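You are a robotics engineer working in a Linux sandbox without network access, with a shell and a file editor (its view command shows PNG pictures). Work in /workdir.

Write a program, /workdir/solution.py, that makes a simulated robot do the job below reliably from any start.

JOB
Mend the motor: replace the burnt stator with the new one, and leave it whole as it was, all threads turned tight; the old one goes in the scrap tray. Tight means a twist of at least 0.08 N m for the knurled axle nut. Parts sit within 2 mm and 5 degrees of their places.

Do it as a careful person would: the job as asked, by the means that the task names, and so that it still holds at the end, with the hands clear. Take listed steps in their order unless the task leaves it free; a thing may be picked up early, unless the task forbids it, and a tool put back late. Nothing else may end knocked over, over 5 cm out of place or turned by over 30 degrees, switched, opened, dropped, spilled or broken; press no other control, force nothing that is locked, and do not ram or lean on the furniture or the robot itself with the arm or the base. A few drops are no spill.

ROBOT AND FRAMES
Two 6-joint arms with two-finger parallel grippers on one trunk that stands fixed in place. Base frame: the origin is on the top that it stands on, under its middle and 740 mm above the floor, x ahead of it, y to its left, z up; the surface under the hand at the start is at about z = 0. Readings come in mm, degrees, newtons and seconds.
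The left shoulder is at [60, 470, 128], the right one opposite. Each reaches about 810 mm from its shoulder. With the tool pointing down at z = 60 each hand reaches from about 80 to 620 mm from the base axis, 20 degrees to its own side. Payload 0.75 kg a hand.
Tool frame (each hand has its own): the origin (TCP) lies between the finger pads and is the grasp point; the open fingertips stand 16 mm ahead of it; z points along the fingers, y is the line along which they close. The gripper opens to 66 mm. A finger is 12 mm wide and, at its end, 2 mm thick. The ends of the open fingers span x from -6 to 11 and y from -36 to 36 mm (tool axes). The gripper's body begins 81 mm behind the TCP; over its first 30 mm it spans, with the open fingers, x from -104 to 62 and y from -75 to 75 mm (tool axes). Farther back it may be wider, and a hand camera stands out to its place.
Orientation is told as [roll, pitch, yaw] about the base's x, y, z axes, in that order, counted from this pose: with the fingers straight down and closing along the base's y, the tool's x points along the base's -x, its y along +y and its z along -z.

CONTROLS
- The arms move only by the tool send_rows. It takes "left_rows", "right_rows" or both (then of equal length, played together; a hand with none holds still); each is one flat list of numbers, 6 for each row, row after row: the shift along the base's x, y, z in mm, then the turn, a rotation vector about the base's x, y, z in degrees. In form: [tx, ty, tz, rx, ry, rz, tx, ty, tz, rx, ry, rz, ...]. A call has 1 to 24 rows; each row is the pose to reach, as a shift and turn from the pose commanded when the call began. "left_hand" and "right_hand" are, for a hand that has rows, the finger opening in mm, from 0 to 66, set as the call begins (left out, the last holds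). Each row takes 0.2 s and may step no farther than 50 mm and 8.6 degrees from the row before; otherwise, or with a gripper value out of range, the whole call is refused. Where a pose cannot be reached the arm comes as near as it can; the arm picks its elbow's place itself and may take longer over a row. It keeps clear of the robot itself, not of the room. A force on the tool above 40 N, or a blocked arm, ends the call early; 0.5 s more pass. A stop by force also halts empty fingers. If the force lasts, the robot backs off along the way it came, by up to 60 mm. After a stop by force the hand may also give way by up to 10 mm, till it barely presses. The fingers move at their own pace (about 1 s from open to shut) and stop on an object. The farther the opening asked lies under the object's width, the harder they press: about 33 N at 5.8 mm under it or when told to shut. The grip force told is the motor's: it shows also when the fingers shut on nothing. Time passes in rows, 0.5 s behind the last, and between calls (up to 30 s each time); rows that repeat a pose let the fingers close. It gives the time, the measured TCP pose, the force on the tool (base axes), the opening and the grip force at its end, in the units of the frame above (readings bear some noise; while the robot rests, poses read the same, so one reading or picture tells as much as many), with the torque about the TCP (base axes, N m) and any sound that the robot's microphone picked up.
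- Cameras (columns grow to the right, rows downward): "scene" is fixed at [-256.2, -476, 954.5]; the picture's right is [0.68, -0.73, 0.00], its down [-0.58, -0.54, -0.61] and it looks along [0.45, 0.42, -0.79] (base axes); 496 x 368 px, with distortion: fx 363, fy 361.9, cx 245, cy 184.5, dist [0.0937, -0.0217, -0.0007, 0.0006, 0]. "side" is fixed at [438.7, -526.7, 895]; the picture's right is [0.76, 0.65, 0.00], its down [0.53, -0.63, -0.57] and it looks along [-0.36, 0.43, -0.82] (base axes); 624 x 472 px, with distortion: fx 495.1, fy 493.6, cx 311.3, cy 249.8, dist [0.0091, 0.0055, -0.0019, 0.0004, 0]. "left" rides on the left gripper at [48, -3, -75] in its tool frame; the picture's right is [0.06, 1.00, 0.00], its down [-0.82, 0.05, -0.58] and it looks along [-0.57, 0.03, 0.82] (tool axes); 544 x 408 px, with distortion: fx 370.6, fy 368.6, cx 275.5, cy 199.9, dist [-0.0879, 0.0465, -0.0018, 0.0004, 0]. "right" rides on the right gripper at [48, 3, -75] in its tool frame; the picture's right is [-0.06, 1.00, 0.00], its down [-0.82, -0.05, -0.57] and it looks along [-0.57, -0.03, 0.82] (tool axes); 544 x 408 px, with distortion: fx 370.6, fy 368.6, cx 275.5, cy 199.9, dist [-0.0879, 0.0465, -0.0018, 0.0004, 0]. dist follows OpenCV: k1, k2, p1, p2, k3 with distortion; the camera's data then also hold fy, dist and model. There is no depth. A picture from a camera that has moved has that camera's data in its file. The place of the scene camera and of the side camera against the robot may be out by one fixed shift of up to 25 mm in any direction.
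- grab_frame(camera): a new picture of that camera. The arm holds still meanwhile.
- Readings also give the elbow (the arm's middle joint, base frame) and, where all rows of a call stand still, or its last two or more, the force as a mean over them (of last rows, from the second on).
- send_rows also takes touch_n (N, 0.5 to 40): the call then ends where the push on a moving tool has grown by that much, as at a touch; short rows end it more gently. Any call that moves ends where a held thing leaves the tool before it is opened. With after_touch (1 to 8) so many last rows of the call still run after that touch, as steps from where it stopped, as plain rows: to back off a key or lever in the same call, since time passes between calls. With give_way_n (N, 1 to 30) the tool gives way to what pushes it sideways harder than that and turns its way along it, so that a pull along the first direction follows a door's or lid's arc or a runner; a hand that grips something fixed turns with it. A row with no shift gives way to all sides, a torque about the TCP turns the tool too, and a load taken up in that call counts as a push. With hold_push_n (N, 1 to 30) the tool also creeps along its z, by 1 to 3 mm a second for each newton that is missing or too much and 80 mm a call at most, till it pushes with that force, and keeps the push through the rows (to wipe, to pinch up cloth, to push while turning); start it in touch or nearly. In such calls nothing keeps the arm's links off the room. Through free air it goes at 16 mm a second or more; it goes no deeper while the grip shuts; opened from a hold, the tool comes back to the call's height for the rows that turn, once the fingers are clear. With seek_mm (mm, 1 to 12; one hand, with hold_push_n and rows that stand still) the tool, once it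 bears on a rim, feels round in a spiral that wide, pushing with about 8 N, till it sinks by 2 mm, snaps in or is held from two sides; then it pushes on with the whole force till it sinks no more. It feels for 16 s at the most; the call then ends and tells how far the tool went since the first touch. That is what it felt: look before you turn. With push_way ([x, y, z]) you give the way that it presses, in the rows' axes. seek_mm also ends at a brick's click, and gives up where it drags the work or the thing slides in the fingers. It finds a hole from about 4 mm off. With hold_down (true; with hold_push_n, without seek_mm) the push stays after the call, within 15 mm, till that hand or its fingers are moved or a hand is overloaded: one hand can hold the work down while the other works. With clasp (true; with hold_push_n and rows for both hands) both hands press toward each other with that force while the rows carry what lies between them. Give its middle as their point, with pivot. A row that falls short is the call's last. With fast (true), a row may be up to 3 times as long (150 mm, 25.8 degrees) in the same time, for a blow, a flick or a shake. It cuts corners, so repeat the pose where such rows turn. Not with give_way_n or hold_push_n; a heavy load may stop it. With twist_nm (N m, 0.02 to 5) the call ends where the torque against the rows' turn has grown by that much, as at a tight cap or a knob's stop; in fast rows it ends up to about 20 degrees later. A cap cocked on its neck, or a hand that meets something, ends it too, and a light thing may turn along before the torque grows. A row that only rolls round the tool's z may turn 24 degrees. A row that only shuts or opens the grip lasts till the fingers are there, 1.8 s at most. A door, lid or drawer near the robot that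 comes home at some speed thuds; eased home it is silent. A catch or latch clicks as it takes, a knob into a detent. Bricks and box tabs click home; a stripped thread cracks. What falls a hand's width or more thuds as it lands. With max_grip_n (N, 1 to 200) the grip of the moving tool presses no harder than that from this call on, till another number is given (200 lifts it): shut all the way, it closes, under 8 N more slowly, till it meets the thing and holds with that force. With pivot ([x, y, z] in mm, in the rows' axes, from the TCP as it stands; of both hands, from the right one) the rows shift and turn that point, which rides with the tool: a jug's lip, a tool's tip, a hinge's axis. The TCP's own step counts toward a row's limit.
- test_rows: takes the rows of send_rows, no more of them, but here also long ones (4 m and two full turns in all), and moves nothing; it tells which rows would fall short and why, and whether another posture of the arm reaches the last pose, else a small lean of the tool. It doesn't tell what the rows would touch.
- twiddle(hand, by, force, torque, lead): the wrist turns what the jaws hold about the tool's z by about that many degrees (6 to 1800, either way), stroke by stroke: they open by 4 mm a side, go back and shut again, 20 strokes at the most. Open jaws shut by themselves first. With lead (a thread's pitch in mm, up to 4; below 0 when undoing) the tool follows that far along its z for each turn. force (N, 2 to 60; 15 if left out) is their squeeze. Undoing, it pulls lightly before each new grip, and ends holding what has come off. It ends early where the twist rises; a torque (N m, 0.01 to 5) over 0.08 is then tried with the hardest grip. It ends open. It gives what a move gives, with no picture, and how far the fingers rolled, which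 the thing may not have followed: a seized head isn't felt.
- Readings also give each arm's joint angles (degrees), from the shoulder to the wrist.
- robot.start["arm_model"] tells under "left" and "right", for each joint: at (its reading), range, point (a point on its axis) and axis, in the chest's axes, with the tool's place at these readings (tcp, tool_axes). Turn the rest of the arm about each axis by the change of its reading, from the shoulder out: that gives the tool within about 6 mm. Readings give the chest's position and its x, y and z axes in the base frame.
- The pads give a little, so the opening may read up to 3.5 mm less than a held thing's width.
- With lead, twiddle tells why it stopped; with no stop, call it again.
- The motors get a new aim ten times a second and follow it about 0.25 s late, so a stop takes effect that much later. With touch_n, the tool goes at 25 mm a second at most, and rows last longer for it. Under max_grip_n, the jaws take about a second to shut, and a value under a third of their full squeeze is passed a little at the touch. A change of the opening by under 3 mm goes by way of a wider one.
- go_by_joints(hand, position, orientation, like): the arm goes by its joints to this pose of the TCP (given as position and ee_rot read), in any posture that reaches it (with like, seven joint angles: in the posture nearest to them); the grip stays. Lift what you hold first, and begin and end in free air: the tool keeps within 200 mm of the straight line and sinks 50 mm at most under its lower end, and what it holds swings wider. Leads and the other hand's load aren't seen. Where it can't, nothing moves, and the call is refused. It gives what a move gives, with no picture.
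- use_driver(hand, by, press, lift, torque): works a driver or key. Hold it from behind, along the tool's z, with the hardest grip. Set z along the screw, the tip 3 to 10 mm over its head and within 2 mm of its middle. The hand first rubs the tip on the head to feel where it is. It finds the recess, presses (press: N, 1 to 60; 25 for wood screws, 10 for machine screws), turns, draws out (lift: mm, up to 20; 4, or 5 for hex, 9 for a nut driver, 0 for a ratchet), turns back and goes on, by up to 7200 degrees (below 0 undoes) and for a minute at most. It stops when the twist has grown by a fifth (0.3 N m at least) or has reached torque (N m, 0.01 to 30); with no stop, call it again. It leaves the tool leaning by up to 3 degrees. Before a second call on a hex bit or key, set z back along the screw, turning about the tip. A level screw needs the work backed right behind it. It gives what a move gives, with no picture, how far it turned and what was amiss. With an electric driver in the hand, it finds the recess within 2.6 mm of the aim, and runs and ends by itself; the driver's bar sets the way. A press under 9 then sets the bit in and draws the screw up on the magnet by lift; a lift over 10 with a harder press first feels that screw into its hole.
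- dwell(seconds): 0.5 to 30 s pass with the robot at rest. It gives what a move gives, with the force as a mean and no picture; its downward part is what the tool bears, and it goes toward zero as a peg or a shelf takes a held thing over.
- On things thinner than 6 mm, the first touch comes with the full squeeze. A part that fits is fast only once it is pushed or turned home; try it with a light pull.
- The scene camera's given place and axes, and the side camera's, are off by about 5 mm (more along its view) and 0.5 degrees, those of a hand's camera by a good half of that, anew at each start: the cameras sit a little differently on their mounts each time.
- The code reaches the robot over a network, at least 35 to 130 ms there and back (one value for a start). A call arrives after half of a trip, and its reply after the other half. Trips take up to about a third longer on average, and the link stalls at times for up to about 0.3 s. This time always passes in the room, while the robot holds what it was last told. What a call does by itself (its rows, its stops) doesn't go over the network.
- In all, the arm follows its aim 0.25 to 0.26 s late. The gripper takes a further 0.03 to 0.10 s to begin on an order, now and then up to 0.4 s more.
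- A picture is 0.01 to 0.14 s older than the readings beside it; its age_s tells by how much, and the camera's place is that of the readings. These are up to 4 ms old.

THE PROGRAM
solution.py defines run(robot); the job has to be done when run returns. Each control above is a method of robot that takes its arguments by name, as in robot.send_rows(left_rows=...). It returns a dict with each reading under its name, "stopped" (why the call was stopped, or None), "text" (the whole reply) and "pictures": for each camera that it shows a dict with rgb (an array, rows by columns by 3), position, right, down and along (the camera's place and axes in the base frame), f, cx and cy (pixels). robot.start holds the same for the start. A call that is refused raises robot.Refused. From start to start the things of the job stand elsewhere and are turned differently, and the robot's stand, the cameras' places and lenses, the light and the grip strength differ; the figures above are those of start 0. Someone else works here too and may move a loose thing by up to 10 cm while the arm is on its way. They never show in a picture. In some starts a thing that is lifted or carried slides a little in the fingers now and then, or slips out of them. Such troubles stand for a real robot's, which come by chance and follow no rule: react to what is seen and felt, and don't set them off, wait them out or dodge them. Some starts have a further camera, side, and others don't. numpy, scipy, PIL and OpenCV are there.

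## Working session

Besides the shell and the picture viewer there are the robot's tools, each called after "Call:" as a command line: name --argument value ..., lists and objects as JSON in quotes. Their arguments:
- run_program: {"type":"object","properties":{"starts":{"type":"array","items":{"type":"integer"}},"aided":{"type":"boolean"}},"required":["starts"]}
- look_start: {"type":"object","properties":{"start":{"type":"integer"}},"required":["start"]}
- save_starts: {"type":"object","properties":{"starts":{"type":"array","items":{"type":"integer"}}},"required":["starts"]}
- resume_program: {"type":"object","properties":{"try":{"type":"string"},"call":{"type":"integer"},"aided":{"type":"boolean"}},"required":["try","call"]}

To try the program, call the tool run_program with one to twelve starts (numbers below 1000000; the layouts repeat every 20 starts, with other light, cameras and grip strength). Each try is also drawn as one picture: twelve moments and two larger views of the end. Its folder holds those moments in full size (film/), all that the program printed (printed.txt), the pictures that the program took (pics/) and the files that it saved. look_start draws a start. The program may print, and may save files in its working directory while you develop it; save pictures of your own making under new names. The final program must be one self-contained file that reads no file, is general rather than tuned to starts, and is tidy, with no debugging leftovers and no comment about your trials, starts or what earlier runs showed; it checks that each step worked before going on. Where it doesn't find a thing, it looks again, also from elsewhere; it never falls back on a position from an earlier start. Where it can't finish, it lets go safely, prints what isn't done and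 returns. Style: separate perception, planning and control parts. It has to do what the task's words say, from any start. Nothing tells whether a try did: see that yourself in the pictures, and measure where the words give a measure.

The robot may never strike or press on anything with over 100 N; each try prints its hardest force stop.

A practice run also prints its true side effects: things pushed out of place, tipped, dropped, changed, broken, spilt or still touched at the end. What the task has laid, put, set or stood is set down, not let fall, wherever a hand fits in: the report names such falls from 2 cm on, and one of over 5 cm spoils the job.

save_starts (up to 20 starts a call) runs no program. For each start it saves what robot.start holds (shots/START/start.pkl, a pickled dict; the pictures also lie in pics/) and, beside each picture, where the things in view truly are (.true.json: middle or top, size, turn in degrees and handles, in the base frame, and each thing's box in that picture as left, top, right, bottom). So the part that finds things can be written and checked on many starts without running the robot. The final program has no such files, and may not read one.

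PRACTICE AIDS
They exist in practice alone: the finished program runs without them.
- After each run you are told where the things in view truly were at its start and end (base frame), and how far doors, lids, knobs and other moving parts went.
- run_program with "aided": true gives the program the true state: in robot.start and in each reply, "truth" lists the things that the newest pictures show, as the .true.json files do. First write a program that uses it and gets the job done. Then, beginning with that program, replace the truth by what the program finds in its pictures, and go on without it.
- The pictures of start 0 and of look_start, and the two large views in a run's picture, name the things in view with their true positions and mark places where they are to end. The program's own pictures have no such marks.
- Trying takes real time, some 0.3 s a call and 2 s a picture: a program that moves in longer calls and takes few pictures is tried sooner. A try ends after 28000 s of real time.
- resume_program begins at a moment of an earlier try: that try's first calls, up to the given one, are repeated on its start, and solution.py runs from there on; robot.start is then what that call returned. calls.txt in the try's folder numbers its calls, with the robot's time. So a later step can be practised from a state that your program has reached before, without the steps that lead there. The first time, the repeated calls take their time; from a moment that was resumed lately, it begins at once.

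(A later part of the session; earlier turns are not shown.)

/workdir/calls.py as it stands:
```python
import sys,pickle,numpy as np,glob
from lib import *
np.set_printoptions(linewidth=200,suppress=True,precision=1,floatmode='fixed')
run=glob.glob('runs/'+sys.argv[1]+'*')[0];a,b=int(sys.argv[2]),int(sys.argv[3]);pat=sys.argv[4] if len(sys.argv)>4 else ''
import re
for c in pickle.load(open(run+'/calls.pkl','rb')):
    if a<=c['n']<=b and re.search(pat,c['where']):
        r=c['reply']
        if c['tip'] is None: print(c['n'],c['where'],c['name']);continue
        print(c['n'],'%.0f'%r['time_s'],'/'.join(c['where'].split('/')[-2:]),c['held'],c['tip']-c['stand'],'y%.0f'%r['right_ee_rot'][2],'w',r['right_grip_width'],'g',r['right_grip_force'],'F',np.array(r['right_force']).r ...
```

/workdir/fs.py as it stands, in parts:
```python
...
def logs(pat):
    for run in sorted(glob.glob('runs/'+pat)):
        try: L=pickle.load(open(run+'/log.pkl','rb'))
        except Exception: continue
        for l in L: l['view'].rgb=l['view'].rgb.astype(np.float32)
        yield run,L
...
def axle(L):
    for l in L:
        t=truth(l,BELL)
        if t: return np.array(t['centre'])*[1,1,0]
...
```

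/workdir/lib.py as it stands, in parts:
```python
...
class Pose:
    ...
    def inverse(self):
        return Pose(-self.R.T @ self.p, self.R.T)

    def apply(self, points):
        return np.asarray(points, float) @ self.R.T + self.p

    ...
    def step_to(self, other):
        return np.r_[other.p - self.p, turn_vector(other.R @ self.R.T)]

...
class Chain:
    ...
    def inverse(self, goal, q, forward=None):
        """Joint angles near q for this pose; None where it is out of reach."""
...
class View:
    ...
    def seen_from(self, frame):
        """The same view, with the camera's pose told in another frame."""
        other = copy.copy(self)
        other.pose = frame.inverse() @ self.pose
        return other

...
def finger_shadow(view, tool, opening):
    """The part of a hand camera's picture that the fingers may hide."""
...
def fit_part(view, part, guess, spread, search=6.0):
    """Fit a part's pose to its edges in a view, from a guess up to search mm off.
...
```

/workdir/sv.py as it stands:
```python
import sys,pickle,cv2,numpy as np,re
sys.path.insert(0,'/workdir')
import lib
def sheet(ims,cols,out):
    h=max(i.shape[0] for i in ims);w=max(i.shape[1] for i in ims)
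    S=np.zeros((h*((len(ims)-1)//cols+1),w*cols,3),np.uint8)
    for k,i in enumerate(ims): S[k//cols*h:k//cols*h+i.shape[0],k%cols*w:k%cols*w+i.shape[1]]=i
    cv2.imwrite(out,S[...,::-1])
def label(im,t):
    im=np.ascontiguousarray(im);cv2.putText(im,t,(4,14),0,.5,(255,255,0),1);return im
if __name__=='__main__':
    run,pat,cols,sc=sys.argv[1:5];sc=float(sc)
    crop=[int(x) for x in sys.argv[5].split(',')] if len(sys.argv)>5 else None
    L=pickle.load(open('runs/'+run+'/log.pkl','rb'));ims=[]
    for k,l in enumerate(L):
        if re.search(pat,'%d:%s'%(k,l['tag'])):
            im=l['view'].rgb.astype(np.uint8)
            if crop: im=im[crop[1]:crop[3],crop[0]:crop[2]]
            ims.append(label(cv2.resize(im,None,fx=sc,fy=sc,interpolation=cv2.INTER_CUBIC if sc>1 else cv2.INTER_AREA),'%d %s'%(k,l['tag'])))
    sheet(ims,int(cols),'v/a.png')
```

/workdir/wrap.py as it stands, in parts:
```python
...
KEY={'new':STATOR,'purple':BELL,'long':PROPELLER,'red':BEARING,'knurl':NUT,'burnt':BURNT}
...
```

Call:
run_program --starts '[60,61,62,63,64,65,66,67,68,69,70,76]' --aided true

```text
start 60: the program ran to its end; ended at 687 s after 581 calls; force stops 0; side effects: none; picture: runs/026_start60/film.png
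truly, at the start (base frame, mm): new stator middle [68.0, -278.0, 10.0], turned 81.0 degrees; purple motor bell middle [108.0, -20.0, 80.0], turned -90.0 degrees; long white propeller middle [108.0, -20.0, 98.0], turned -90.0 degrees; red thrust bearing middle [108.0, -20.0, 107.0], turned -90.0 degrees; knurled axle nut middle [108.0, -20.0, 124.0], turned -90.0 degrees; scrap tray top [199.0, -360.0, 4.0], turned -73.0 degrees; scrap tray middle [199.0, -360.0, 12.0], turned -73.0 degrees; duct tape middle [483.0, 410.0, 24.0], turned -60.0 degrees; ruler middle [513.0, -430.0, 2.0], turned -84.0 degrees; leaflet middle [403.0, -42.0, 133.0], turned -93.0 degrees
truly, at the end (base frame, mm): new stator middle [108.0, -20.0, 76.0], turned 81.0 degrees; purple motor bell middle [108.0, -20.0, 80.0], turned -91.0 degrees; long white propeller middle [108.0, -20.0, 98.0], turned -90.0 degrees; red thrust bearing middle [108.0, -20.0, 107.0], turned -90.0 degrees; knurled axle nut middle [108.0, -20.0, 124.0], turned -13.0 degrees; burnt stator middle [197.0, -359.0, 14.0], turned -135.0 degrees; scrap tray top [199.0, -360.0, 4.0], turned -73.0 degrees; leaflet middle [403.0, -42.0, 133.0], turned -93.0 degrees; duct tape middle [483.0, 410.0, 24.0], turned -60.0 degrees; scrap tray middle [199.0, -360.0, 12.0], turned -73.0 degrees
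twist on the axle nut: 0.20 N m
nut {'centre': [108.0, -20.0, 124.0], 'yaw': -13.0, 'tilt': 0}
END n581 t687 pics 75 cpu 24

start 61: the program ran to its end; ended at 747 s after 616 calls; force stops 0; side effects: none; picture: runs/026_start61/film.png
truly, at the start (base frame, mm): new stator middle [75.0, -188.0, 10.0], turned 140.0 degrees; purple motor bell middle [108.0, -20.0, 80.0], turned -90.0 degrees; long white propeller middle [108.0, -20.0, 98.0], turned -90.0 degrees; red thrust bearing middle [108.0, -20.0, 107.0], turned -90.0 degrees; knurled axle nut middle [108.0, -20.0, 124.0], turned -90.0 degrees; scrap tray top [169.0, -174.0, 4.0], turned 94.0 degrees; duct tape middle [483.0, 410.0, 24.0], turned -60.0 degrees; scrap tray middle [169.0, -174.0, 12.0], turned 94.0 degrees; leaflet middle [408.0, -33.0, 133.0], turned -96.0 degrees; ruler middle [513.0, -430.0, 2.0], turned -84.0 degrees
truly, at the end (base frame, mm): new stator middle [108.0, -20.0, 76.0], turned 125.0 degrees; purple motor bell middle [108.0, -20.0, 80.0], turned -90.0 degrees; long white propeller middle [108.0, -20.0, 98.0], turned 90.0 degrees; red thrust bearing middle [108.0, -20.0, 107.0], turned -105.0 degrees; knurled axle nut middle [108.0, -20.0, 124.0], turned -101.0 degrees; burnt stator middle [172.0, -172.0, 14.0], turned -135.0 degrees; scrap tray top [169.0, -174.0, 4.0], turned 94.0 degrees; scrap tray middle [169.0, -174.0, 12.0], turned 94.0 degrees; leaflet middle [408.0, -33.0, 133.0], turned -96.0 degrees; duct tape middle [483.0, 410.0, 24.0], turned -60.0 degrees
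twist on the axle nut: -0.01 N m
twist on the axle nut: 0.03 N m
twist on the axle nut: 0.01 N m
twist on the axle nut: 0.17 N m
nut {'centre': [108.0, -20.0, 124.0], 'yaw': -101.0, 'tilt': 0}
END n616 t747 pics 78 cpu 28

start 62: the program ran to its end; ended at 763 s after 583 calls; force stops 0; side effects: none; picture: runs/026_start62/film.png
truly, at the start (base frame, mm): new stator middle [201.0, -100.0, 10.0], turned -170.0 degrees; purple motor bell middle [108.0, 30.0, 80.0], turned -90.0 degrees; long white propeller middle [108.0, 30.0, 98.0], turned -90.0 degrees; red thrust bearing middle [108.0, 30.0, 107.0], turned -90.0 degrees; knurled axle nut middle [108.0, 30.0, 124.0], turned -90.0 degrees; burnt stator middle [108.0, 30.0, 76.0], turned -90.0 degrees; scrap tray top [65.0, -165.0, 4.0], turned -121.0 degrees; duct tape middle [483.0, 460.0, 24.0], turned -60.0 degrees; ruler middle [513.0, -380.0, 2.0], turned -84.0 degrees; leaflet middle [384.0, 96.0, 133.0], turned -80.0 degrees
truly, at the end (base frame, mm): new stator middle [108.0, 30.0, 76.0], turned -155.0 degrees; purple motor bell middle [108.0, 30.0, 80.0], turned -90.0 degrees; long white propeller middle [108.0, 30.0, 98.0], turned -90.0 degrees; red thrust bearing middle [108.0, 30.0, 107.0], turned -90.0 degrees; knurled axle nut middle [108.0, 30.0, 124.0], turned -33.0 degrees; burnt stator middle [63.0, -163.0, 14.0], turned 176.0 degrees; scrap tray top [65.0, -165.0, 4.0], turned -121.0 degrees; duct tape middle [483.0, 460.0, 24.0], turned -60.0 degrees; scrap tray middle [65.0, -165.0, 12.0], turned -121.0 degrees; leaflet middle [384.0, 96.0, 133.0], turned -80.0 degrees
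twist on the axle nut: 0.09 N m
twist on the axle nut: 0.10 N m
nut {'centre': [108.0, 30.0, 124.0], 'yaw': -33.0, 'tilt': 0}
END n583 t763 pics 74 cpu 27

start 63: the program ran to its end; ended at 713 s after 588 calls; force stops 0; side effects: none; picture: runs/026_start63/film.png
truly, at the start (base frame, mm): new stator middle [138.0, -145.0, 10.0], turned 45.0 degrees; purple motor bell middle [158.0, 30.0, 80.0], turned -90.0 degrees; long white propeller middle [158.0, 30.0, 98.0], turned -90.0 degrees; red thrust bearing middle [158.0, 30.0, 107.0], turned -90.0 degrees; knurled axle nut middle [158.0, 30.0, 124.0], turned -90.0 degrees; scrap tray top [247.0, -308.0, 4.0], turned -56.0 degrees; duct tape middle [533.0, 460.0, 24.0], turned -60.0 degrees; scrap tray middle [247.0, -308.0, 12.0], turned -56.0 degrees; ruler middle [563.0, -380.0, 2.0], turned -84.0 degrees
truly, at the end (base frame, mm): new stator middle [158.0, 30.0, 76.0], turned 15.0 degrees; purple motor bell middle [158.0, 30.0, 80.0], turned -90.0 degrees; long white propeller middle [158.0, 30.0, 98.0], turned -90.0 degrees; red thrust bearing middle [158.0, 30.0, 107.0], turned 59.0 degrees; knurled axle nut middle [158.0, 30.0, 124.0], turned -14.0 degrees; burnt stator middle [247.0, -312.0, 14.0], turned -105.0 degrees; scrap tray top [248.0, -308.0, 4.0], turned -56.0 degrees; duct tape middle [533.0, 460.0, 24.0], turned -60.0 degrees; leaflet middle [390.0, 65.0, 133.0], turned -97.0 degrees; scrap tray middle [248.0, -308.0, 12.0], turned -56.0 degrees
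twist on the axle nut: 0.05 N m
twist on the axle nut: 0.03 N m
twist on the axle nut: 0.20 N m
nut {'centre': [158.0, 30.0, 124.0], 'yaw': -14.0, 'tilt': 0}
END n588 t712 pics 74 cpu 25

start 64: the program ran to its end; ended at 691 s after 544 calls; force stops 0; side effects: none; picture: runs/026_start64/film.png
truly, at the start (base frame, mm): new stator middle [197.0, -103.0, 10.0], turned 152.0 degrees; purple motor bell middle [158.0, 30.0, 80.0], turned -90.0 degrees; long white propeller middle [158.0, 30.0, 98.0], turned -90.0 degrees; knurled axle nut middle [158.0, 30.0, 124.0], turned -90.0 degrees; scrap tray top [179.0, -254.0, 4.0], turned -80.0 degrees; duct tape middle [533.0, 460.0, 24.0], turned -60.0 degrees; scrap tray middle [179.0, -254.0, 12.0], turned -80.0 degrees; ruler middle [563.0, -380.0, 2.0], turned -84.0 degrees; leaflet middle [387.0, 87.0, 133.0], turned -96.0 degrees
truly, at the end (base frame, mm): new stator middle [158.0, 30.0, 76.0], turned -133.0 degrees; purple motor bell middle [158.0, 31.0, 80.0], turned -90.0 degrees; long white propeller middle [158.0, 31.0, 98.0], turned -90.0 degrees; red thrust bearing middle [158.0, 30.0, 107.0], turned -91.0 degrees; knurled axle nut middle [158.0, 30.0, 124.0], turned -14.0 degrees; burnt stator middle [182.0, -249.0, 14.0], turned -135.0 degrees; scrap tray top [180.0, -253.0, 4.0], turned -80.0 degrees; duct tape middle [533.0, 460.0, 24.0], turned -60.0 degrees; leaflet middle [387.0, 87.0, 133.0], turned -96.0 degrees; scrap tray middle [180.0, -253.0, 12.0], turned -80.0 degrees
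twist on the axle nut: 0.17 N m
nut {'centre': [158.0, 30.0, 124.0], 'yaw': -14.0, 'tilt': 0}
END n544 t690 pics 74 cpu 27

start 65: the program ran to its end; ended at 718 s after 576 calls; force stops 0; side effects: none; picture: runs/026_start65/film.png
truly, at the start (base frame, mm): new stator middle [40.0, -192.0, 10.0], turned -11.0 degrees; purple motor bell middle [158.0, 30.0, 80.0], turned -90.0 degrees; long white propeller middle [158.0, 30.0, 98.0], turned -90.0 degrees; red thrust bearing middle [158.0, 30.0, 107.0], turned -90.0 degrees; knurled axle nut middle [158.0, 30.0, 124.0], turned -90.0 degrees; scrap tray top [188.0, -180.0, 4.0], turned -16.0 degrees; duct tape middle [533.0, 460.0, 24.0], turned -60.0 degrees; scrap tray middle [188.0, -180.0, 12.0], turned -16.0 degrees; ruler middle [563.0, -380.0, 2.0], turned -84.0 degrees
truly, at the end (base frame, mm): new stator middle [158.0, 30.0, 76.0], turned -11.0 degrees; purple motor bell middle [158.0, 30.0, 80.0], turned -90.0 degrees; long white propeller middle [158.0, 30.0, 98.0], turned -90.0 degrees; red thrust bearing middle [158.0, 30.0, 107.0], turned -90.0 degrees; knurled axle nut middle [158.0, 30.0, 124.0], turned -32.0 degrees; burnt stator middle [186.0, -182.0, 14.0], turned -91.0 degrees; scrap tray top [188.0, -180.0, 4.0], turned -16.0 degrees; scrap tray middle [188.0, -180.0, 12.0], turned -16.0 degrees; duct tape middle [533.0, 460.0, 24.0], turned -60.0 degrees; leaflet middle [474.0, 34.0, 133.0], turned -83.0 degrees
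twist on the axle nut: 0.02 N m
twist on the axle nut: 0.17 N m
nut {'centre': [158.0, 30.0, 124.0], 'yaw': -32.0, 'tilt': 0}
END n576 t718 pics 74 cpu 26

start 66: the program ran to its end; ended at 746 s after 583 calls; force stops 0; side effects: none; picture: runs/026_start66/film.png
truly, at the start (base frame, mm): new stator middle [171.0, -188.0, 10.0], turned 124.0 degrees; purple motor bell middle [158.0, -20.0, 80.0], turned -90.0 degrees; long white propeller middle [158.0, -20.0, 98.0], turned -90.0 degrees; red thrust bearing middle [158.0, -20.0, 107.0], turned -90.0 degrees; knurled axle nut middle [158.0, -20.0, 124.0], turned -90.0 degrees; scrap tray top [183.0, -320.0, 4.0], turned -92.0 degrees; scrap tray middle [183.0, -320.0, 12.0], turned -92.0 degrees; duct tape middle [533.0, 410.0, 24.0], turned -60.0 degrees; ruler middle [563.0, -430.0, 2.0], turned -84.0 degrees; leaflet middle [395.0, -4.0, 133.0], turned -87.0 degrees
truly, at the end (base frame, mm): new stator middle [158.0, -20.0, 76.0], turned 124.0 degrees; purple motor bell middle [158.0, -20.0, 80.0], turned -90.0 degrees; long white propeller middle [158.0, -20.0, 98.0], turned -90.0 degrees; red thrust bearing middle [158.0, -20.0, 107.0], turned -90.0 degrees; knurled axle nut middle [158.0, -20.0, 124.0], turned 3.0 degrees; burnt stator middle [183.0, -321.0, 14.0], turned -135.0 degrees; scrap tray top [183.0, -320.0, 4.0], turned -92.0 degrees; leaflet middle [395.0, -4.0, 133.0], turned -87.0 degrees; scrap tray middle [183.0, -320.0, 12.0], turned -92.0 degrees; duct tape middle [533.0, 410.0, 24.0], turned -60.0 degrees
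twist on the axle nut: 0.05 N m
twist on the axle nut: 0.16 N m
nut {'centre': [158.0, -20.0, 124.0], 'yaw': 3.0, 'tilt': 0}
END n583 t746 pics 81 cpu 31

start 67: the program ran to its end; ended at 675 s after 535 calls; force stops 0; side effects: none; picture: runs/026_start67/film.png
truly, at the start (base frame, mm): new stator middle [173.0, -133.0, 10.0], turned -32.0 degrees; purple motor bell middle [158.0, -20.0, 80.0], turned -90.0 degrees; long white propeller middle [158.0, -20.0, 98.0], turned -90.0 degrees; red thrust bearing middle [158.0, -20.0, 107.0], turned -90.0 degrees; knurled axle nut middle [158.0, -20.0, 124.0], turned -90.0 degrees; burnt stator middle [158.0, -20.0, 76.0], turned -90.0 degrees; scrap tray top [145.0, -246.0, 4.0], turned -44.0 degrees; duct tape middle [533.0, 410.0, 24.0], turned -60.0 degrees; ruler middle [563.0, -430.0, 2.0], turned -84.0 degrees; scrap tray middle [145.0, -246.0, 12.0], turned -44.0 degrees
truly, at the end (base frame, mm): new stator middle [158.0, -20.0, 76.0], turned 104.0 degrees; purple motor bell middle [158.0, -20.0, 80.0], turned -94.0 degrees; long white propeller middle [158.0, -20.0, 98.0], turned -90.0 degrees; red thrust bearing middle [158.0, -20.0, 107.0], turned -90.0 degrees; knurled axle nut middle [158.0, -20.0, 124.0], turned -14.0 degrees; burnt stator middle [145.0, -249.0, 14.0], turned -90.0 degrees; scrap tray top [145.0, -246.0, 4.0], turned -44.0 degrees; leaflet middle [385.0, -28.0, 133.0], turned -83.0 degrees; scrap tray middle [145.0, -246.0, 12.0], turned -44.0 degrees; duct tape middle [533.0, 410.0, 24.0], turned -60.0 degrees
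twist on the axle nut: 0.18 N m
nut {'centre': [158.0, -20.0, 124.0], 'yaw': -14.0, 'tilt': 0}
END n535 t675 pics 74 cpu 25

start 68: the program ran to its end; ended at 685 s after 537 calls; force stops 0; side effects: none; picture: runs/026_start68/film.png
truly, at the start (base frame, mm): new stator middle [127.0, -93.0, 10.0], turned -7.0 degrees; purple motor bell middle [158.0, 30.0, 80.0], turned -90.0 degrees; long white propeller middle [158.0, 30.0, 98.0], turned -90.0 degrees; red thrust bearing middle [158.0, 30.0, 107.0], turned -90.0 degrees; knurled axle nut middle [158.0, 30.0, 124.0], turned -90.0 degrees; scrap tray top [144.0, -330.0, 4.0], turned -68.0 degrees; duct tape middle [533.0, 460.0, 24.0], turned -60.0 degrees; scrap tray middle [144.0, -330.0, 12.0], turned -68.0 degrees; ruler middle [563.0, -380.0, 2.0], turned -84.0 degrees
truly, at the end (base frame, mm): new stator middle [158.0, 30.0, 76.0], turned 143.0 degrees; purple motor bell middle [158.0, 30.0, 80.0], turned -90.0 degrees; long white propeller middle [158.0, 30.0, 98.0], turned -90.0 degrees; red thrust bearing middle [158.0, 30.0, 107.0], turned -90.0 degrees; knurled axle nut middle [158.0, 30.0, 124.0], turned -16.0 degrees; burnt stator middle [140.0, -335.0, 14.0], turned -120.0 degrees; scrap tray top [143.0, -330.0, 4.0], turned -68.0 degrees; duct tape middle [533.0, 460.0, 24.0], turned -60.0 degrees; leaflet middle [388.0, 44.0, 133.0], turned -103.0 degrees; scrap tray middle [143.0, -330.0, 12.0], turned -68.0 degrees
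twist on the axle nut: 0.17 N m
nut {'centre': [158.0, 30.0, 124.0], 'yaw': -16.0, 'tilt': 0}
END n537 t684 pics 74 cpu 27

start 69: the program ran to its end; ended at 721 s after 552 calls; force stops 0; side effects: none; picture: runs/026_start69/film.png
truly, at the start (base frame, mm): new stator middle [219.0, -99.0, 10.0], turned 89.0 degrees; purple motor bell middle [158.0, 30.0, 80.0], turned -90.0 degrees; long white propeller middle [158.0, 30.0, 98.0], turned -90.0 degrees; red thrust bearing middle [158.0, 30.0, 107.0], turned -90.0 degrees; knurled axle nut middle [158.0, 30.0, 124.0], turned -90.0 degrees; burnt stator middle [158.0, 30.0, 76.0], turned -90.0 degrees; scrap tray top [132.0, -189.0, 4.0], turned -177.0 degrees; leaflet middle [377.0, -69.0, 133.0], turned -81.0 degrees; scrap tray middle [132.0, -189.0, 12.0], turned -177.0 degrees; ruler middle [563.0, -380.0, 2.0], turned -84.0 degrees
truly, at the end (base frame, mm): new stator middle [158.0, 30.0, 76.0], turned -1.0 degrees; purple motor bell middle [158.0, 30.0, 80.0], turned -87.0 degrees; long white propeller middle [158.0, 30.0, 98.0], turned -90.0 degrees; red thrust bearing middle [158.0, 30.0, 107.0], turned -150.0 degrees; knurled axle nut middle [158.0, 30.0, 124.0], turned -14.0 degrees; burnt stator middle [131.0, -190.0, 14.0], turned -90.0 degrees; scrap tray top [133.0, -188.0, 4.0], turned -177.0 degrees; leaflet middle [377.0, -69.0, 133.0], turned -81.0 degrees; scrap tray middle [133.0, -188.0, 12.0], turned -177.0 degrees; duct tape middle [533.0, 460.0, 24.0], turned -60.0 degrees
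twist on the axle nut: 0.12 N m
nut {'centre': [158.0, 30.0, 124.0], 'yaw': -14.0, 'tilt': 0}
END n552 t720 pics 74 cpu 26

start 70: the program ran to its end; ended at 730 s after 576 calls; force stops 0; side effects: none; picture: runs/026_start70/film.png
truly, at the start (base frame, mm): new stator middle [277.0, 12.0, 10.0], turned 103.0 degrees; purple motor bell middle [158.0, 30.0, 80.0], turned -90.0 degrees; long white propeller middle [158.0, 30.0, 98.0], turned -90.0 degrees; red thrust bearing middle [158.0, 30.0, 107.0], turned -90.0 degrees; knurled axle nut middle [158.0, 30.0, 124.0], turned -90.0 degrees; scrap tray top [195.0, -175.0, 4.0], turned -98.0 degrees; leaflet middle [430.0, 83.0, 133.0], turned -91.0 degrees; scrap tray middle [195.0, -175.0, 12.0], turned -98.0 degrees
truly, at the end (base frame, mm): new stator middle [158.0, 30.0, 76.0], turned 103.0 degrees; purple motor bell middle [158.0, 30.0, 80.0], turned -90.0 degrees; long white propeller middle [158.0, 30.0, 98.0], turned -90.0 degrees; red thrust bearing middle [158.0, 30.0, 107.0], turned -90.0 degrees; knurled axle nut middle [158.0, 30.0, 124.0], turned -10.0 degrees; burnt stator middle [195.0, -174.0, 14.0], turned -45.0 degrees; scrap tray top [195.0, -175.0, 4.0], turned -98.0 degrees; scrap tray middle [195.0, -175.0, 12.0], turned -98.0 degrees; leaflet middle [430.0, 83.0, 133.0], turned -91.0 degrees; duct tape middle [533.0, 460.0, 24.0], turned -60.0 degrees
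twist on the axle nut: 0.20 N m
nut {'centre': [158.0, 30.0, 124.0], 'yaw': -10.0, 'tilt': 0}
END n576 t730 pics 79 cpu 25

start 76: the program ran to its end; ended at 681 s after 552 calls; force stops 0; side effects: none; picture: runs/026_start76/film.png
truly, at the start (base frame, mm): new stator middle [137.0, -117.0, 10.0], turned -112.0 degrees; purple motor bell middle [108.0, 30.0, 80.0], turned -90.0 degrees; long white propeller middle [108.0, 30.0, 98.0], turned -90.0 degrees; red thrust bearing middle [108.0, 30.0, 107.0], turned -90.0 degrees; knurled axle nut middle [108.0, 30.0, 124.0], turned -90.0 degrees; burnt stator middle [108.0, 30.0, 76.0], turned -90.0 degrees; scrap tray top [285.0, -250.0, 4.0], turned -113.0 degrees; scrap tray middle [285.0, -250.0, 12.0], turned -113.0 degrees; duct tape middle [483.0, 460.0, 24.0], turned -60.0 degrees; ruler middle [513.0, -380.0, 2.0], turned -84.0 degrees
truly, at the end (base frame, mm): new stator middle [108.0, 30.0, 76.0], turned -67.0 degrees; purple motor bell middle [108.0, 30.0, 80.0], turned -91.0 degrees; long white propeller middle [108.0, 30.0, 98.0], turned -90.0 degrees; red thrust bearing middle [108.0, 30.0, 107.0], turned -90.0 degrees; knurled axle nut middle [108.0, 30.0, 124.0], turned -47.0 degrees; burnt stator middle [287.0, -249.0, 14.0], turned -60.0 degrees; scrap tray top [285.0, -250.0, 4.0], turned -113.0 degrees; leaflet middle [364.0, 89.0, 133.0], turned -76.0 degrees; duct tape middle [483.0, 460.0, 24.0], turned -60.0 degrees; scrap tray middle [285.0, -250.0, 12.0], turned -113.0 degrees
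twist on the axle nut: 0.14 N m
nut {'centre': [108.0, 30.0, 124.0], 'yaw': -47.0, 'tilt': 0}
END n552 t681 pics 74 cpu 26
```

```bash
cd /workdir; cat > trb.py <<'E'
from fs import *
np.set_printoptions(linewidth=200,suppress=True,precision=1)
for run,L in logs(sys.argv[1]+'*'):
    last={};out=[];hold={}
    for k,l in enumerate(L):
        for t in l['truth'] or []:
            if 'centre' not in t: continue
            n=t['name'];c=np.array(t['centre']);part=W.KEY.get(n.split()[0].replace('knurled','knurl'))
            held=part is not None and l['held']==part.name
            if n in last and not held and not last[n][1] and c[2]<40 and last[n][0][2]<40 and np.linalg.norm(c-last[n][0])>6: out.append('moved %s %s->%s at %s'%(n,last[n][0],c,l['tag']))
            if held and 'tool' in l and k and L[k-1]['held']==l['held'] and 'tool' in L[k-1] and n in hold:
                h=l['tool'].inverse().apply(c+l['stand'].p-axle(L))
                if np.abs(h-hold[n][0]).max()>4.5 or abs(t['tilt']-hold[n][1])>4: out.append('slid %s %s tilt %s->%s at %s'%(n,h-hold[n][0],hold[n][1],t['tilt'],l['tag']))
            if held and 'tool' in l: hold[n]=(l['tool'].inverse().apply(c+l['stand'].p-axle(L)),t['tilt'])
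            last[n]=(c,held)
    print(run[5:],len(L),out)
E
python trb.py 02[456]
```

```text
024_start40 73 []
024_start41 61 []
024_start42 76 ['moved red thrust bearing [ 149. -229.    4.]->[ 155. -231.    4.] at 447 pick_up/approach/look', 'moved red thrust bearing [ 155. -231.    4.]->[ 213. -250.    4.] at 449 pick_up/approach/look']
024_start43 73 []
024_start44 24 []
024_start45 75 []
025_start44 79 []
025_start46 73 ['slid red thrust bearing [ 2.6 -4.7 -2.3] tilt 0->0 at 186 persist/park/look']
025_start47 60 ['slid red thrust bearing [ 1.7 -4.7  0.7] tilt 1->1 at 181 persist/park/look']
025_start48 73 []
025_start49 42 ['slid knurled axle nut [ 1.5 -0.2  1.4] tilt 9->2 at 185 persist/park/look']
025_start50 0 []
025_start51 76 ['slid knurled axle nut [-1.9 -5.4  0.4] tilt 2->2 at 157 persist/park/look', 'slid red thrust bearing [-0.1 -4.8 -1.1] tilt 1->1 at 185 persist/park/look', 'slid purple motor bell [-0.2 -5.5 -0.6] tilt 0->1 at 239 persist/park/look', 'moved new stator [ 195. -160.   10.]->[ 210. -163.   10.] at 284 persist/pick_up/approach/look', 'moved new stator [ 210. -163.   10.]->[ 246. -172.   10.] at 286 persist/pick_up/approach/look']
025_start52 33 []
025_start53 74 []
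025_start54 91 ['slid knurled axle nut [ 1.3 -7.  -2.6] tilt 7->2 at 189 persist/park/look', 'slid red thrust bearing [-0.1 -6.8 -2.5] tilt 0->1 at 218 persist/park/look', 'slid long white propeller [-0.2 -5.  -1. ] tilt 0->1 at 250 persist/park/look', 'slid red thrust bearing [1.4 5.8 1.4] tilt 0->0 at 469 persist/put_on/look', 'slid knurled axle nut [ 1.   4.7 -1.3] tilt 0->1 at 559 persist/put_on/look']
025_start55 89 []
025_start56 12 []
026_start60 75 []
026_start61 78 ['slid purple motor bell [-0.4 -4.7 -3.6] tilt 0->1 at 210 park/look', 'slid purple motor bell [0.2 6.2 2.5] tilt 1->0 at 309 put_on/look', 'moved long white propeller [ 190. -296.    5.]->[ 167. -296.    5.] at 344 pick_up/approach/look', 'moved long white propeller [ 167. -296.    5.]->[ 101. -295.    5.] at 349 pick_up/approach/search/sweep']
026_start62 74 []
026_start63 74 []
026_start64 74 []
026_start65 74 []
026_start66 81 ['slid red thrust bearing [ 1.6 -4.5 -2.8] tilt 0->1 at 161 park/look', 'moved long white propeller [  58. -205.    5.]->[   6. -210.    5.] at 351 pick_up/approach/look']
026_start67 74 []
026_start68 74 ['slid purple motor bell [-1.4 -4.8 -1.4] tilt 0->1 at 211 park/look', 'slid burnt stator [-1.2 -4.5  0.9] tilt 0->4 at 240 scrap/look', 'slid purple motor bell [2.  5.8 0.4] tilt 0->0 at 308 put_on/look']
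026_start69 74 ['slid purple motor bell [ 1.7 -5.1 -1.8] tilt 1->1 at 315 put_on/look', 'slid long white propeller [-1.4 -4.8 -1.5] tilt 0->0 at 355 put_on/look', 'slid red thrust bearing [ 4.9 -2.  -0.5] tilt 0->1 at 400 put_on/look', 'slid knurled axle nut [ 0.1 -5.  -2.1] tilt 1->0 at 437 put_on/look']
026_start70 79 ['moved purple motor bell [ 293. -241.   13.]->[ 281. -274.   13.] at 303 pick_up/approach/look', 'moved purple motor bell [ 281. -274.   13.]->[ 259. -334.   13.] at 308 pick_up/approach/look', 'slid purple motor bell [0.5 5.2 0.3] tilt 0->0 at 334 put_on/look']
026_start76 74 []
```

```bash
cd /workdir; for s in 66 70 61; do grep -v lower runs/026_start$s/steps.txt | cut -c1-46 | tr '\n' ';'; echo; done; python calls.py 026_start61 440 620 'screw_on/roll' | cut -c1-95 | tail -24
```

```text
survey  n38 t49;unscrew  n127 t190 hold [ 1.7 -0.  18.8] lean ;park  n142 t207;take_off thrust bearing n157 t225 hold [ 2.5 -;park  n174 t244;take_off propeller n187 t262 hold [ 2.1 -0.1 2;park  n203 t279;take_off bell n217 t298 hold [ 2.4 -0.1 24.8] ;park  n234 t316;take_off burnt stator n248 t334 hold [ 3.1 -0.;scrap  n264 t353;pick_up new stator n280 t371 hold [ 2.7 -0.2 2;put_on  n298 t388 hold [ 3.2  0.  20.8] lean 0;pick_up bell n317 t409 hold [ 1.8 -0.1 26.5] l;put_on  n341 t431 hold [ 1.9 -0.1 26.3] lean 0;search propeller n366 t467;pick_up propeller n380 t483 hold [ 1.2 -0.1 21;put_on  n399 t501 hold [ 1.7 -0.  21.1] lean 0;pick_up thrust bearing n418 t524 hold [ 0.3 -0;put_on  n433 t540 hold [ 0.3 -0.1 17.7] lean 0;pick_up axle nut n452 t561 hold [ 0.2  0.  19.;put_on  n466 t576 hold [ 0.5 -0.1 19. ] lean 2;screw_on  n579 t740;
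survey  n37 t51;unscrew  n116 t187 hold [ 0.1 -0.2 20.8] lean ;park  n134 t206;take_off thrust bearing n148 t222 hold [ 2.2 -;park  n165 t240;take_off propeller n180 t258 hold [ 1.7 -0.1 2;park  n195 t274;take_off bell n210 t294 hold [ 2.7 -0.1 25.5] ;park  n226 t312;take_off burnt stator n240 t332 hold [ 2.4 -0.;scrap  n255 t348;pick_up new stator n271 t366 hold [ 2.2 -0.1 2;put_on  n293 t386 hold [ 2.3 -0.1 22.7] lean 1;search bell n314 t411;pick_up bell n330 t428 hold [ 2.4 -0.2 26.2] l;put_on  n362 t457 hold [ 2.6 -0.2 26.1] lean 0;pick_up propeller n380 t479 hold [ 1.8 -0.2 21;put_on  n409 t505 hold [ 1.9 -0.1 21.3] lean 0;pick_up thrust bearing n427 t526 hold [ 2.7 -0;put_on  n447 t545 hold [ 2.7 -0.1 17.8] lean 1;pick_up axle nut n466 t564 hold [ 0.6 -0.2 19.;put_on  n479 t577 hold [ 0.6 -0.2 19.7] lean 1;screw_on  n572 t723;
survey  n37 t46;unscrew  n118 t182 hold [ 1.8  0.1 20.3] lean ;park  n134 t199;take_off thrust bearing n146 t213 hold [ 2.1 -;park  n162 t228;take_off propeller n174 t243 hold [ 1.5  0.  2;park  n192 t262;take_off bell n206 t281 hold [ 1.4 -0.  22.5] ;park  n222 t299;take_off burnt stator n235 t318 hold [ 2.3 -0.;scrap  n250 t333;pick_up new stator n266 t351 hold [ 2.4 -0.  2;put_on  n285 t368 hold [ 2.7  0.1 21. ] lean 0;pick_up bell n305 t391 hold [-0.1 -0.  26.8] l;put_on  n334 t417 hold [ 0.1  0.  26.9] lean 0;search propeller n349 t440;pick_up propeller n363 t456 hold [ 3.2 -0.1 20;put_on  n383 t475 hold [ 3.1 -0.1 21. ] lean 0;pick_up thrust bearing n402 t494 hold [-0.7  0;put_on  n418 t509 hold [-0.8  0.  18.2] lean 0;pick_up axle nut n441 t530 hold [ 1.9  0.1 23.;put_on  n455 t543 hold [-4.1  0.3 39. ] lean 1;screw_on  n612 t741;
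472 565 screw_on/roll  [ -0.7  -0.1 117.4] y-2 w 16.7 g 33.2 F [ 0 -9 -1] T 0.04 
479 576 screw_on/roll  [ -0.9   0.2 117.8] y-3 w 16.5 g 33.0 F [ 1 -9 -2] T 0.01 
486 586 screw_on/roll  [ -0.4  -0.1 114.3] y-2 w 16.8 g 33.2 F [ 2 -4 -1] T -0.01 
491 596 screw_on/roll  [  0.1   0.1 115.4] y-3 w 16.6 g 33.0 F [ 2 -8 -1] T -0.01 
497 606 screw_on/roll  [ -0.5   0.1 114.6] y-3 w 16.5 g 33.4 F [  1 -10  -4] T 0.03 
502 616 screw_on/roll  [  0.5   0.1 116.1] y-2 w 16.3 g 32.8 F [ 3 -9 -2] T 0.08 
507 625 screw_on/roll  [  0.2  -0.0 113.4] y-3 w 16.5 g 32.8 F [ 3 -9 -6] T 0.05 
512 633 screw_on/roll  [  0.4  -1.0 115.0] y132 w 16.6 g 33.3 F [1 1 0] T 0.06 
513 634 screw_on/roll  [  0.1  -0.6 114.9] y87 w 16.6 g 33.4 F [ 1 -5 -5] T 0.01 
514 636 screw_on/roll  [ -0.1  -0.4 114.8] y42 w 16.5 g 33.0 F [ 2 -1 -1] T 0.01 
515 637 screw_on/roll  [ -0.1   0.1 114.9] y-2 w 16.6 g 33.2 F [ 1 -4  1] T 0.01 
540 663 screw_on/roll  [  0.9  -1.8 116.4] y132 w 16.2 g 33.3 F [ 0 -3 -3] T 0.03 
541 664 screw_on/roll  [ -0.1  -1.5 116.5] y88 w 16.2 g 33.2 F [2 4 0] T 0.05 
542 666 screw_on/roll  [ -0.9  -0.9 116.6] y43 w 16.2 g 33.2 F [ 2 -4 -1] T 0.07 
543 667 screw_on/roll  [ -1.0   0.2 116.2] y-1 w 16.2 g 32.9 F [ 1 -8 -2] T 0.05 
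549 676 screw_on/roll  [  0.5  -1.1 115.1] y133 w 16.1 g 32.8 F [ -1 -10  -4] T 0.07 
550 677 screw_on/roll  [  0.0  -1.1 115.2] y88 w 16.4 g 33.1 F [ 0 -8 -4] T 0.04 
551 679 screw_on/roll  [ -0.2  -0.4 115.0] y43 w 16.4 g 32.4 F [  1 -10  -3] T 0.01 
552 680 screw_on/roll  [  0.0  -0.0 114.9] y-1 w 16.2 g 33.3 F [ 0 -7  0] T 0.08 
573 703 screw_on/roll  [  0.2  -0.8 112.9] y133 w 16.2 g 33.4 F [ 0  0 -1] T 0.11 
593 723 screw_on/roll  [  0.4  -0.7 115.6] y132 w 16.4 g 33.1 F [ 0 -6 -6] T 0.02 
594 724 screw_on/roll  [ -0.0  -0.7 115.5] y88 w 16.4 g 33.0 F [ 0 -6 -4] T 0.03 
595 726 screw_on/roll  [ -0.1  -0.4 115.5] y44 w 16.4 g 33.4 F [ 1 -3  0] T 0.16 
```

```bash
cd /workdir; tail -5 runs/026_start61/steps.txt | cut -c1-170; python calls.py 026_start61 432 468 | cut -c1-110; python sv.py 026_start61 '^7[1-7]:' 4 0.8
```

```text
   lower rest 3.2 off [-0.1 -1. ] F [-1.9 -4.   2.6]
pick_up axle nut n441 t530 hold [ 1.9  0.1 23. ] lean 2.5 err [-1.9 -1.2 -0.7] tilt [3.2 0. ] w 16.7
   lower rest -5.9 off [ 0.2 -0. ] F [0.9 8.8 4.7]
put_on  n455 t543 hold [-4.1  0.3 39. ] lean 13.6 err [ -0.2   2.2 -15.2] tilt [11.2  3. ] w 16.7
screw_on  n612 t741
432 522 glide/move  [123.4  -6.5  10.2] y87 w 31.8 g 0.0 F [-3 -5  2] T -0.01 
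433 523 lower/creep  [123.8  -6.2   9.2] y87 w 31.8 g 0.1 F [-3 -5  2] T -0.03 
434 524 lower/creep  [124.1  -5.5   7.0] y87 w 31.8 g 0.1 F [-2 -4  4] T 0.01 
435 524 lower/creep  [124.2  -5.5   6.6] y87 w 31.8 g 0.0 F [-3 -5  1] T 0.06 
436 525 lower/creep  [124.3  -5.5   6.5] y87 w 31.8 g 0.0 F [-2 -5  2] T 0.06 
437 526 lower/creep  [124.3  -5.6   6.5] y87 w 31.8 g 0.0 F [-2 -5  2] T 0.06 
438 526 lower/creep  [124.4  -5.6   6.4] y87 w 31.8 g 0.1 F [-2 -4  3] T 0.06 
439 528 close_on/grip  [125.0  -6.1   6.4] y87 w 16.7 g 32.7 F [ 1  1 -1] T 0.0 
440 530 rise/move axle n [125.1  -6.2  33.6] y87 w 16.7 g 33.3 F [ 1  2 -6] T -0.02 
441 pick_up/draw_up/look/look grab_frame
442 532 move/move axle n [126.0  -6.3 164.9] y87 w 16.7 g 33.3 F [ 0 -1 -6] T 0.03 
443 534 move/move axle n [  1.8   0.5 167.0] y88 w 16.7 g 33.4 F [ 0 -6 -3] T 0.01 
444 535 move/move axle n [  0.6   0.8 168.3] y87 w 16.7 g 32.7 F [ 0  0 -6] T -0.01 
445 put_on/look/look grab_frame
446 536 move/move axle n [ -1.2  -0.5 140.7] y87 w 16.7 g 33.0 F [ 2 15  3] T 0.0 
447 put_on/look/look grab_frame
448 538 settle/move axle n [ -0.1   0.5 146.5] y88 w 16.7 g 32.9 F [ -1 -15  -6] T 0.0 
449 538 settle/creep axle n [  0.1  -0.8 147.0] y88 w 16.7 g 32.7 F [ -2 -14  -6] T 0.02 
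450 539 lower/creep axle n [  0.1  -0.9 145.2] y88 w 16.7 g 33.5 F [1 8 5] T 0.02 
451 540 lower/creep axle n [  0.1  -0.5 143.9] y88 w 16.7 g 32.8 F [0 8 5] T -0.02 
452 541 lower/creep axle n [  0.0  -0.8 138.8] y88 w 16.7 g 33.2 F [-1  8  4] T 0.01 
453 541 lower/creep axle n [  0.3  -0.4 137.5] y88 w 16.7 g 32.8 F [0 8 5] T 0.01 
454 542 lower/creep axle n [  0.2  -0.7 136.2] y88 w 16.7 g 33.6 F [0 8 5] T 0.03 
455 543 lower/creep axle n [  0.0  -1.1 134.4] y88 w 16.7 g 32.9 F [1 9 5] T 0.01 
456 545 roll  [ -2.4   2.0 133.4] y-2 w 16.7 g 32.9 F [ -1 -13  -4] T 0.03 
457 546 grip_nut/grip  [ -2.1   3.2 137.1] y-2 w 28.3 g 0.0 F [ -3 -10  -4] T -0.04 
458 547 rise/move  [ -1.9   3.8 146.2] y-2 w 28.3 g 0.2 F [-1 -6 -6] T 0.01 
459 548 move/move  [ -1.9   4.4 165.6] y-2 w 28.3 g 0.1 F [ -2 -16  -7] T 0.04 
460 552 move/move  [  1.4  -1.3 164.9] y87 w 28.3 g 0.0 F [ 2 14  4] T 0.0 
461 553 move/move  [ -1.8  -1.8 143.6] y88 w 28.3 g 0.1 F [0 1 5] T 0.02 
462 screw_on/grip_nut/look/look grab_frame
463 554 glide/move  [ -0.1  -1.9 128.8] y87 w 28.3 g 0.1 F [0 3 4] T -0.03 
464 554 glide/move  [ -1.2  -2.0 120.2] y87 w 28.3 g 0.0 F [0 0 4] T 0.03 
465 556 grip_nut/roll  [  2.2  -1.3 116.6] y177 w 28.3 g 0.1 F [ -2 -12  -2] T -0.03 
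466 557 settle/creep  [  2.9   2.0 120.9] y177 w 28.3 g 0.0 F [  0 -11  -4] T 0.07 
467 558 settle/creep  [  1.3   0.8 119.3] y177 w 28.3 g 0.1 F [1 7 3] T 0.0 
468 559 settle/creep  [  0.7  -1.6 117.2] y177 w 28.3 g 0.1 F [1 7 3] T -0.01 
```

View /workdir/v/a.png

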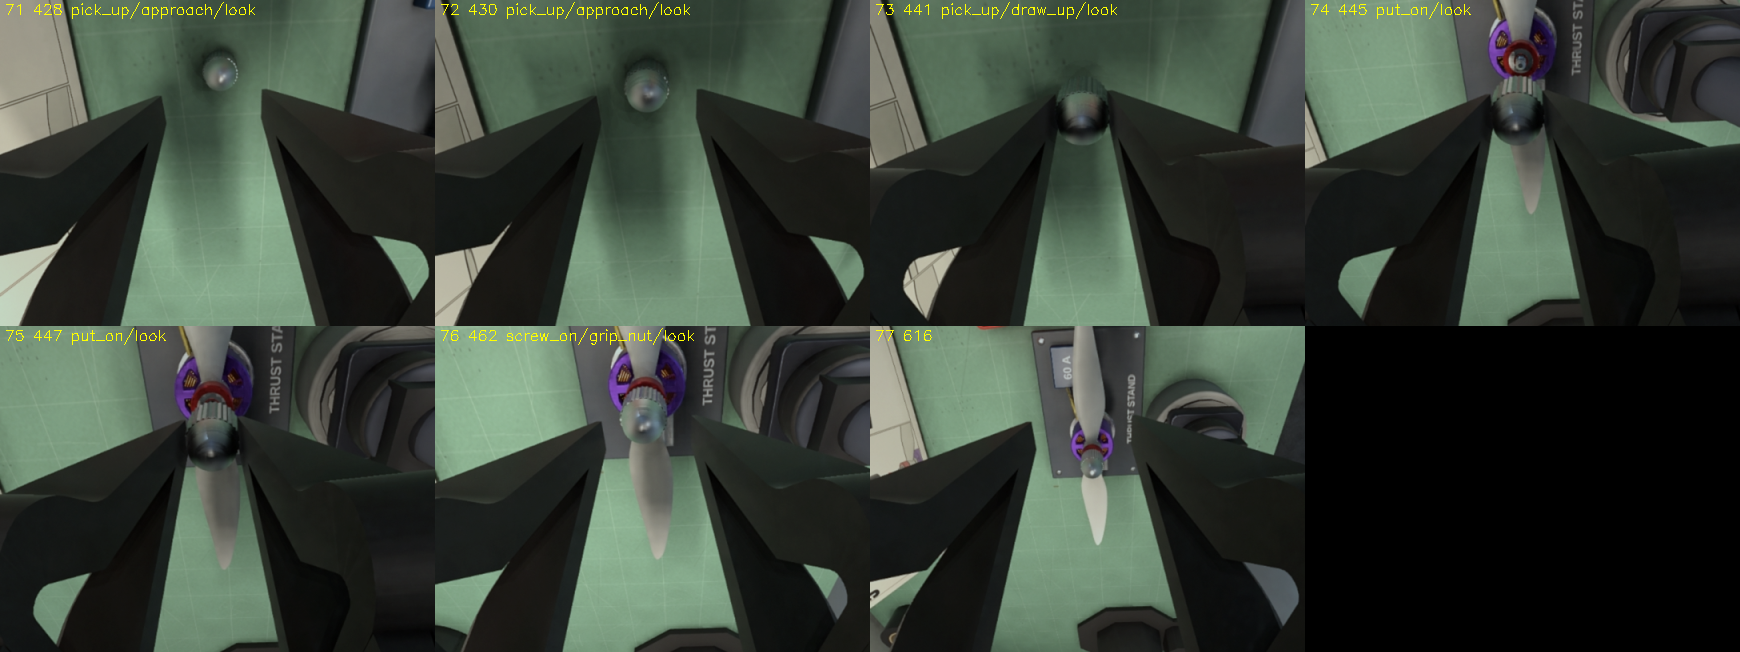

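```bash
cd /workdir; cat > t31.py <<'E'
from fs import *
np.set_printoptions(linewidth=200,suppress=True,precision=1)
P={p.name:p for p in W.KEY.values()};st=collections.defaultdict(list)
for run,L in logs('02[456]*'):
    for k,l in enumerate(L):
        if not l['held'] or 'tool' not in l: continue
        part=P[l['held']];v=l['view'];v.pose=l['tool']@l['eye'];v.blocked=finger_shadow(v,l['tool'],v.opening);v=v.seen_from(l['tool'])
        h=l['hold0'];a=fit_part(v,part,h,[1.5,.3,1.2,.3,3,1],3);b=fit_part(v,part,h,[5,.3,5,.3,12,1],9)
        first=L[k-1]['held']!=l['held']
        st[part.name].append((a[1],b[1],first))
        d=h.step_to(l['hold'])
        if (not first and (np.abs(d[:3]).max()>2 or abs(d[4])>3.5)) or (a[1]<max(part.sure,.4) and b[1]>max(part.sure,.4)) or np.abs(d[:3]).max()>4.5:
            print(run[5:],k,l['tag'][-24:],part.name[:6],'first' if first else '','%.2f %.2f'%(a[1],b[1]),'took',d[[0,2,4]],'wide',h.step_to(b[0])[[0,2,4]],'err',l.get('err'),np.array(l.get('tilt',0)))
for n,x in st.items(): x=np.array(x);print(n,len(x),np.percentile(x[:,0],[0,5,25,50,90]).round(2)*100)
E
python t31.py
```

```text
024_start43 64 472 put_on/look thrust  0.97 0.96 took [0.4 2.2 0.6] wide [0.3 2.4 0.5] err [ 0.2  0.2 -1.8] [0.9 2. ]
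024_start45 72 496 pick_up/draw_up/look axle n first 0.13 0.76 took [-8.  -5.7 -5.1] wide [-8.  -5.7 -5.1] err [-0.3  2.4  1.3] [7.2 5. ]
025_start44 14 rsist/park/set_down/look axle n  0.52 0.65 took [ 0.4 -1.7 -8.1] wide [ 0.3 -1.3 -7.6] err [ 1.  -4.4  1.9] [8.3 3. ]
026_start61 75 447 put_on/look axle n  0.35 0.57 took [ -6.   15.8 -11.5] wide [ -6.   15.8 -11.3] err [ -0.2   2.2 -15.2] [11.2  3. ]
026_start66 14 133 park/set_down/look axle n  0.76 0.78 took [-0.6  1.  -5. ] wide [-0.1  0.1 -0. ] err [-2.7  0.  -0.5] [5. 3.]
026_start67 43 273 put_on/look new st  0.49 0.48 took [ 0.3  2.8 -0.3] wide [ 0.3  3.1 -0. ] err [-0.2  1.2  0.8] [0.5 1. ]
026_start69 12 120 unscrew/draw_up/look axle n first 0.39 0.91 took [-0.4  0.2 -3. ] wide [-0.4  0.2 -3. ] err [ 0.3  0.6 -0.4] [3.7 1. ]
axle nut 144 [13. 36. 76. 85. 96.]
thrust bearing 150 [71. 86. 92. 94. 97.]
propeller 152 [49. 71. 79. 82. 88.]
bell 147 [84. 88. 93. 96. 98.]
burnt stator 75 [33. 55. 64. 71. 81.]
new stator 70 [35. 38. 44. 48. 57.]
```

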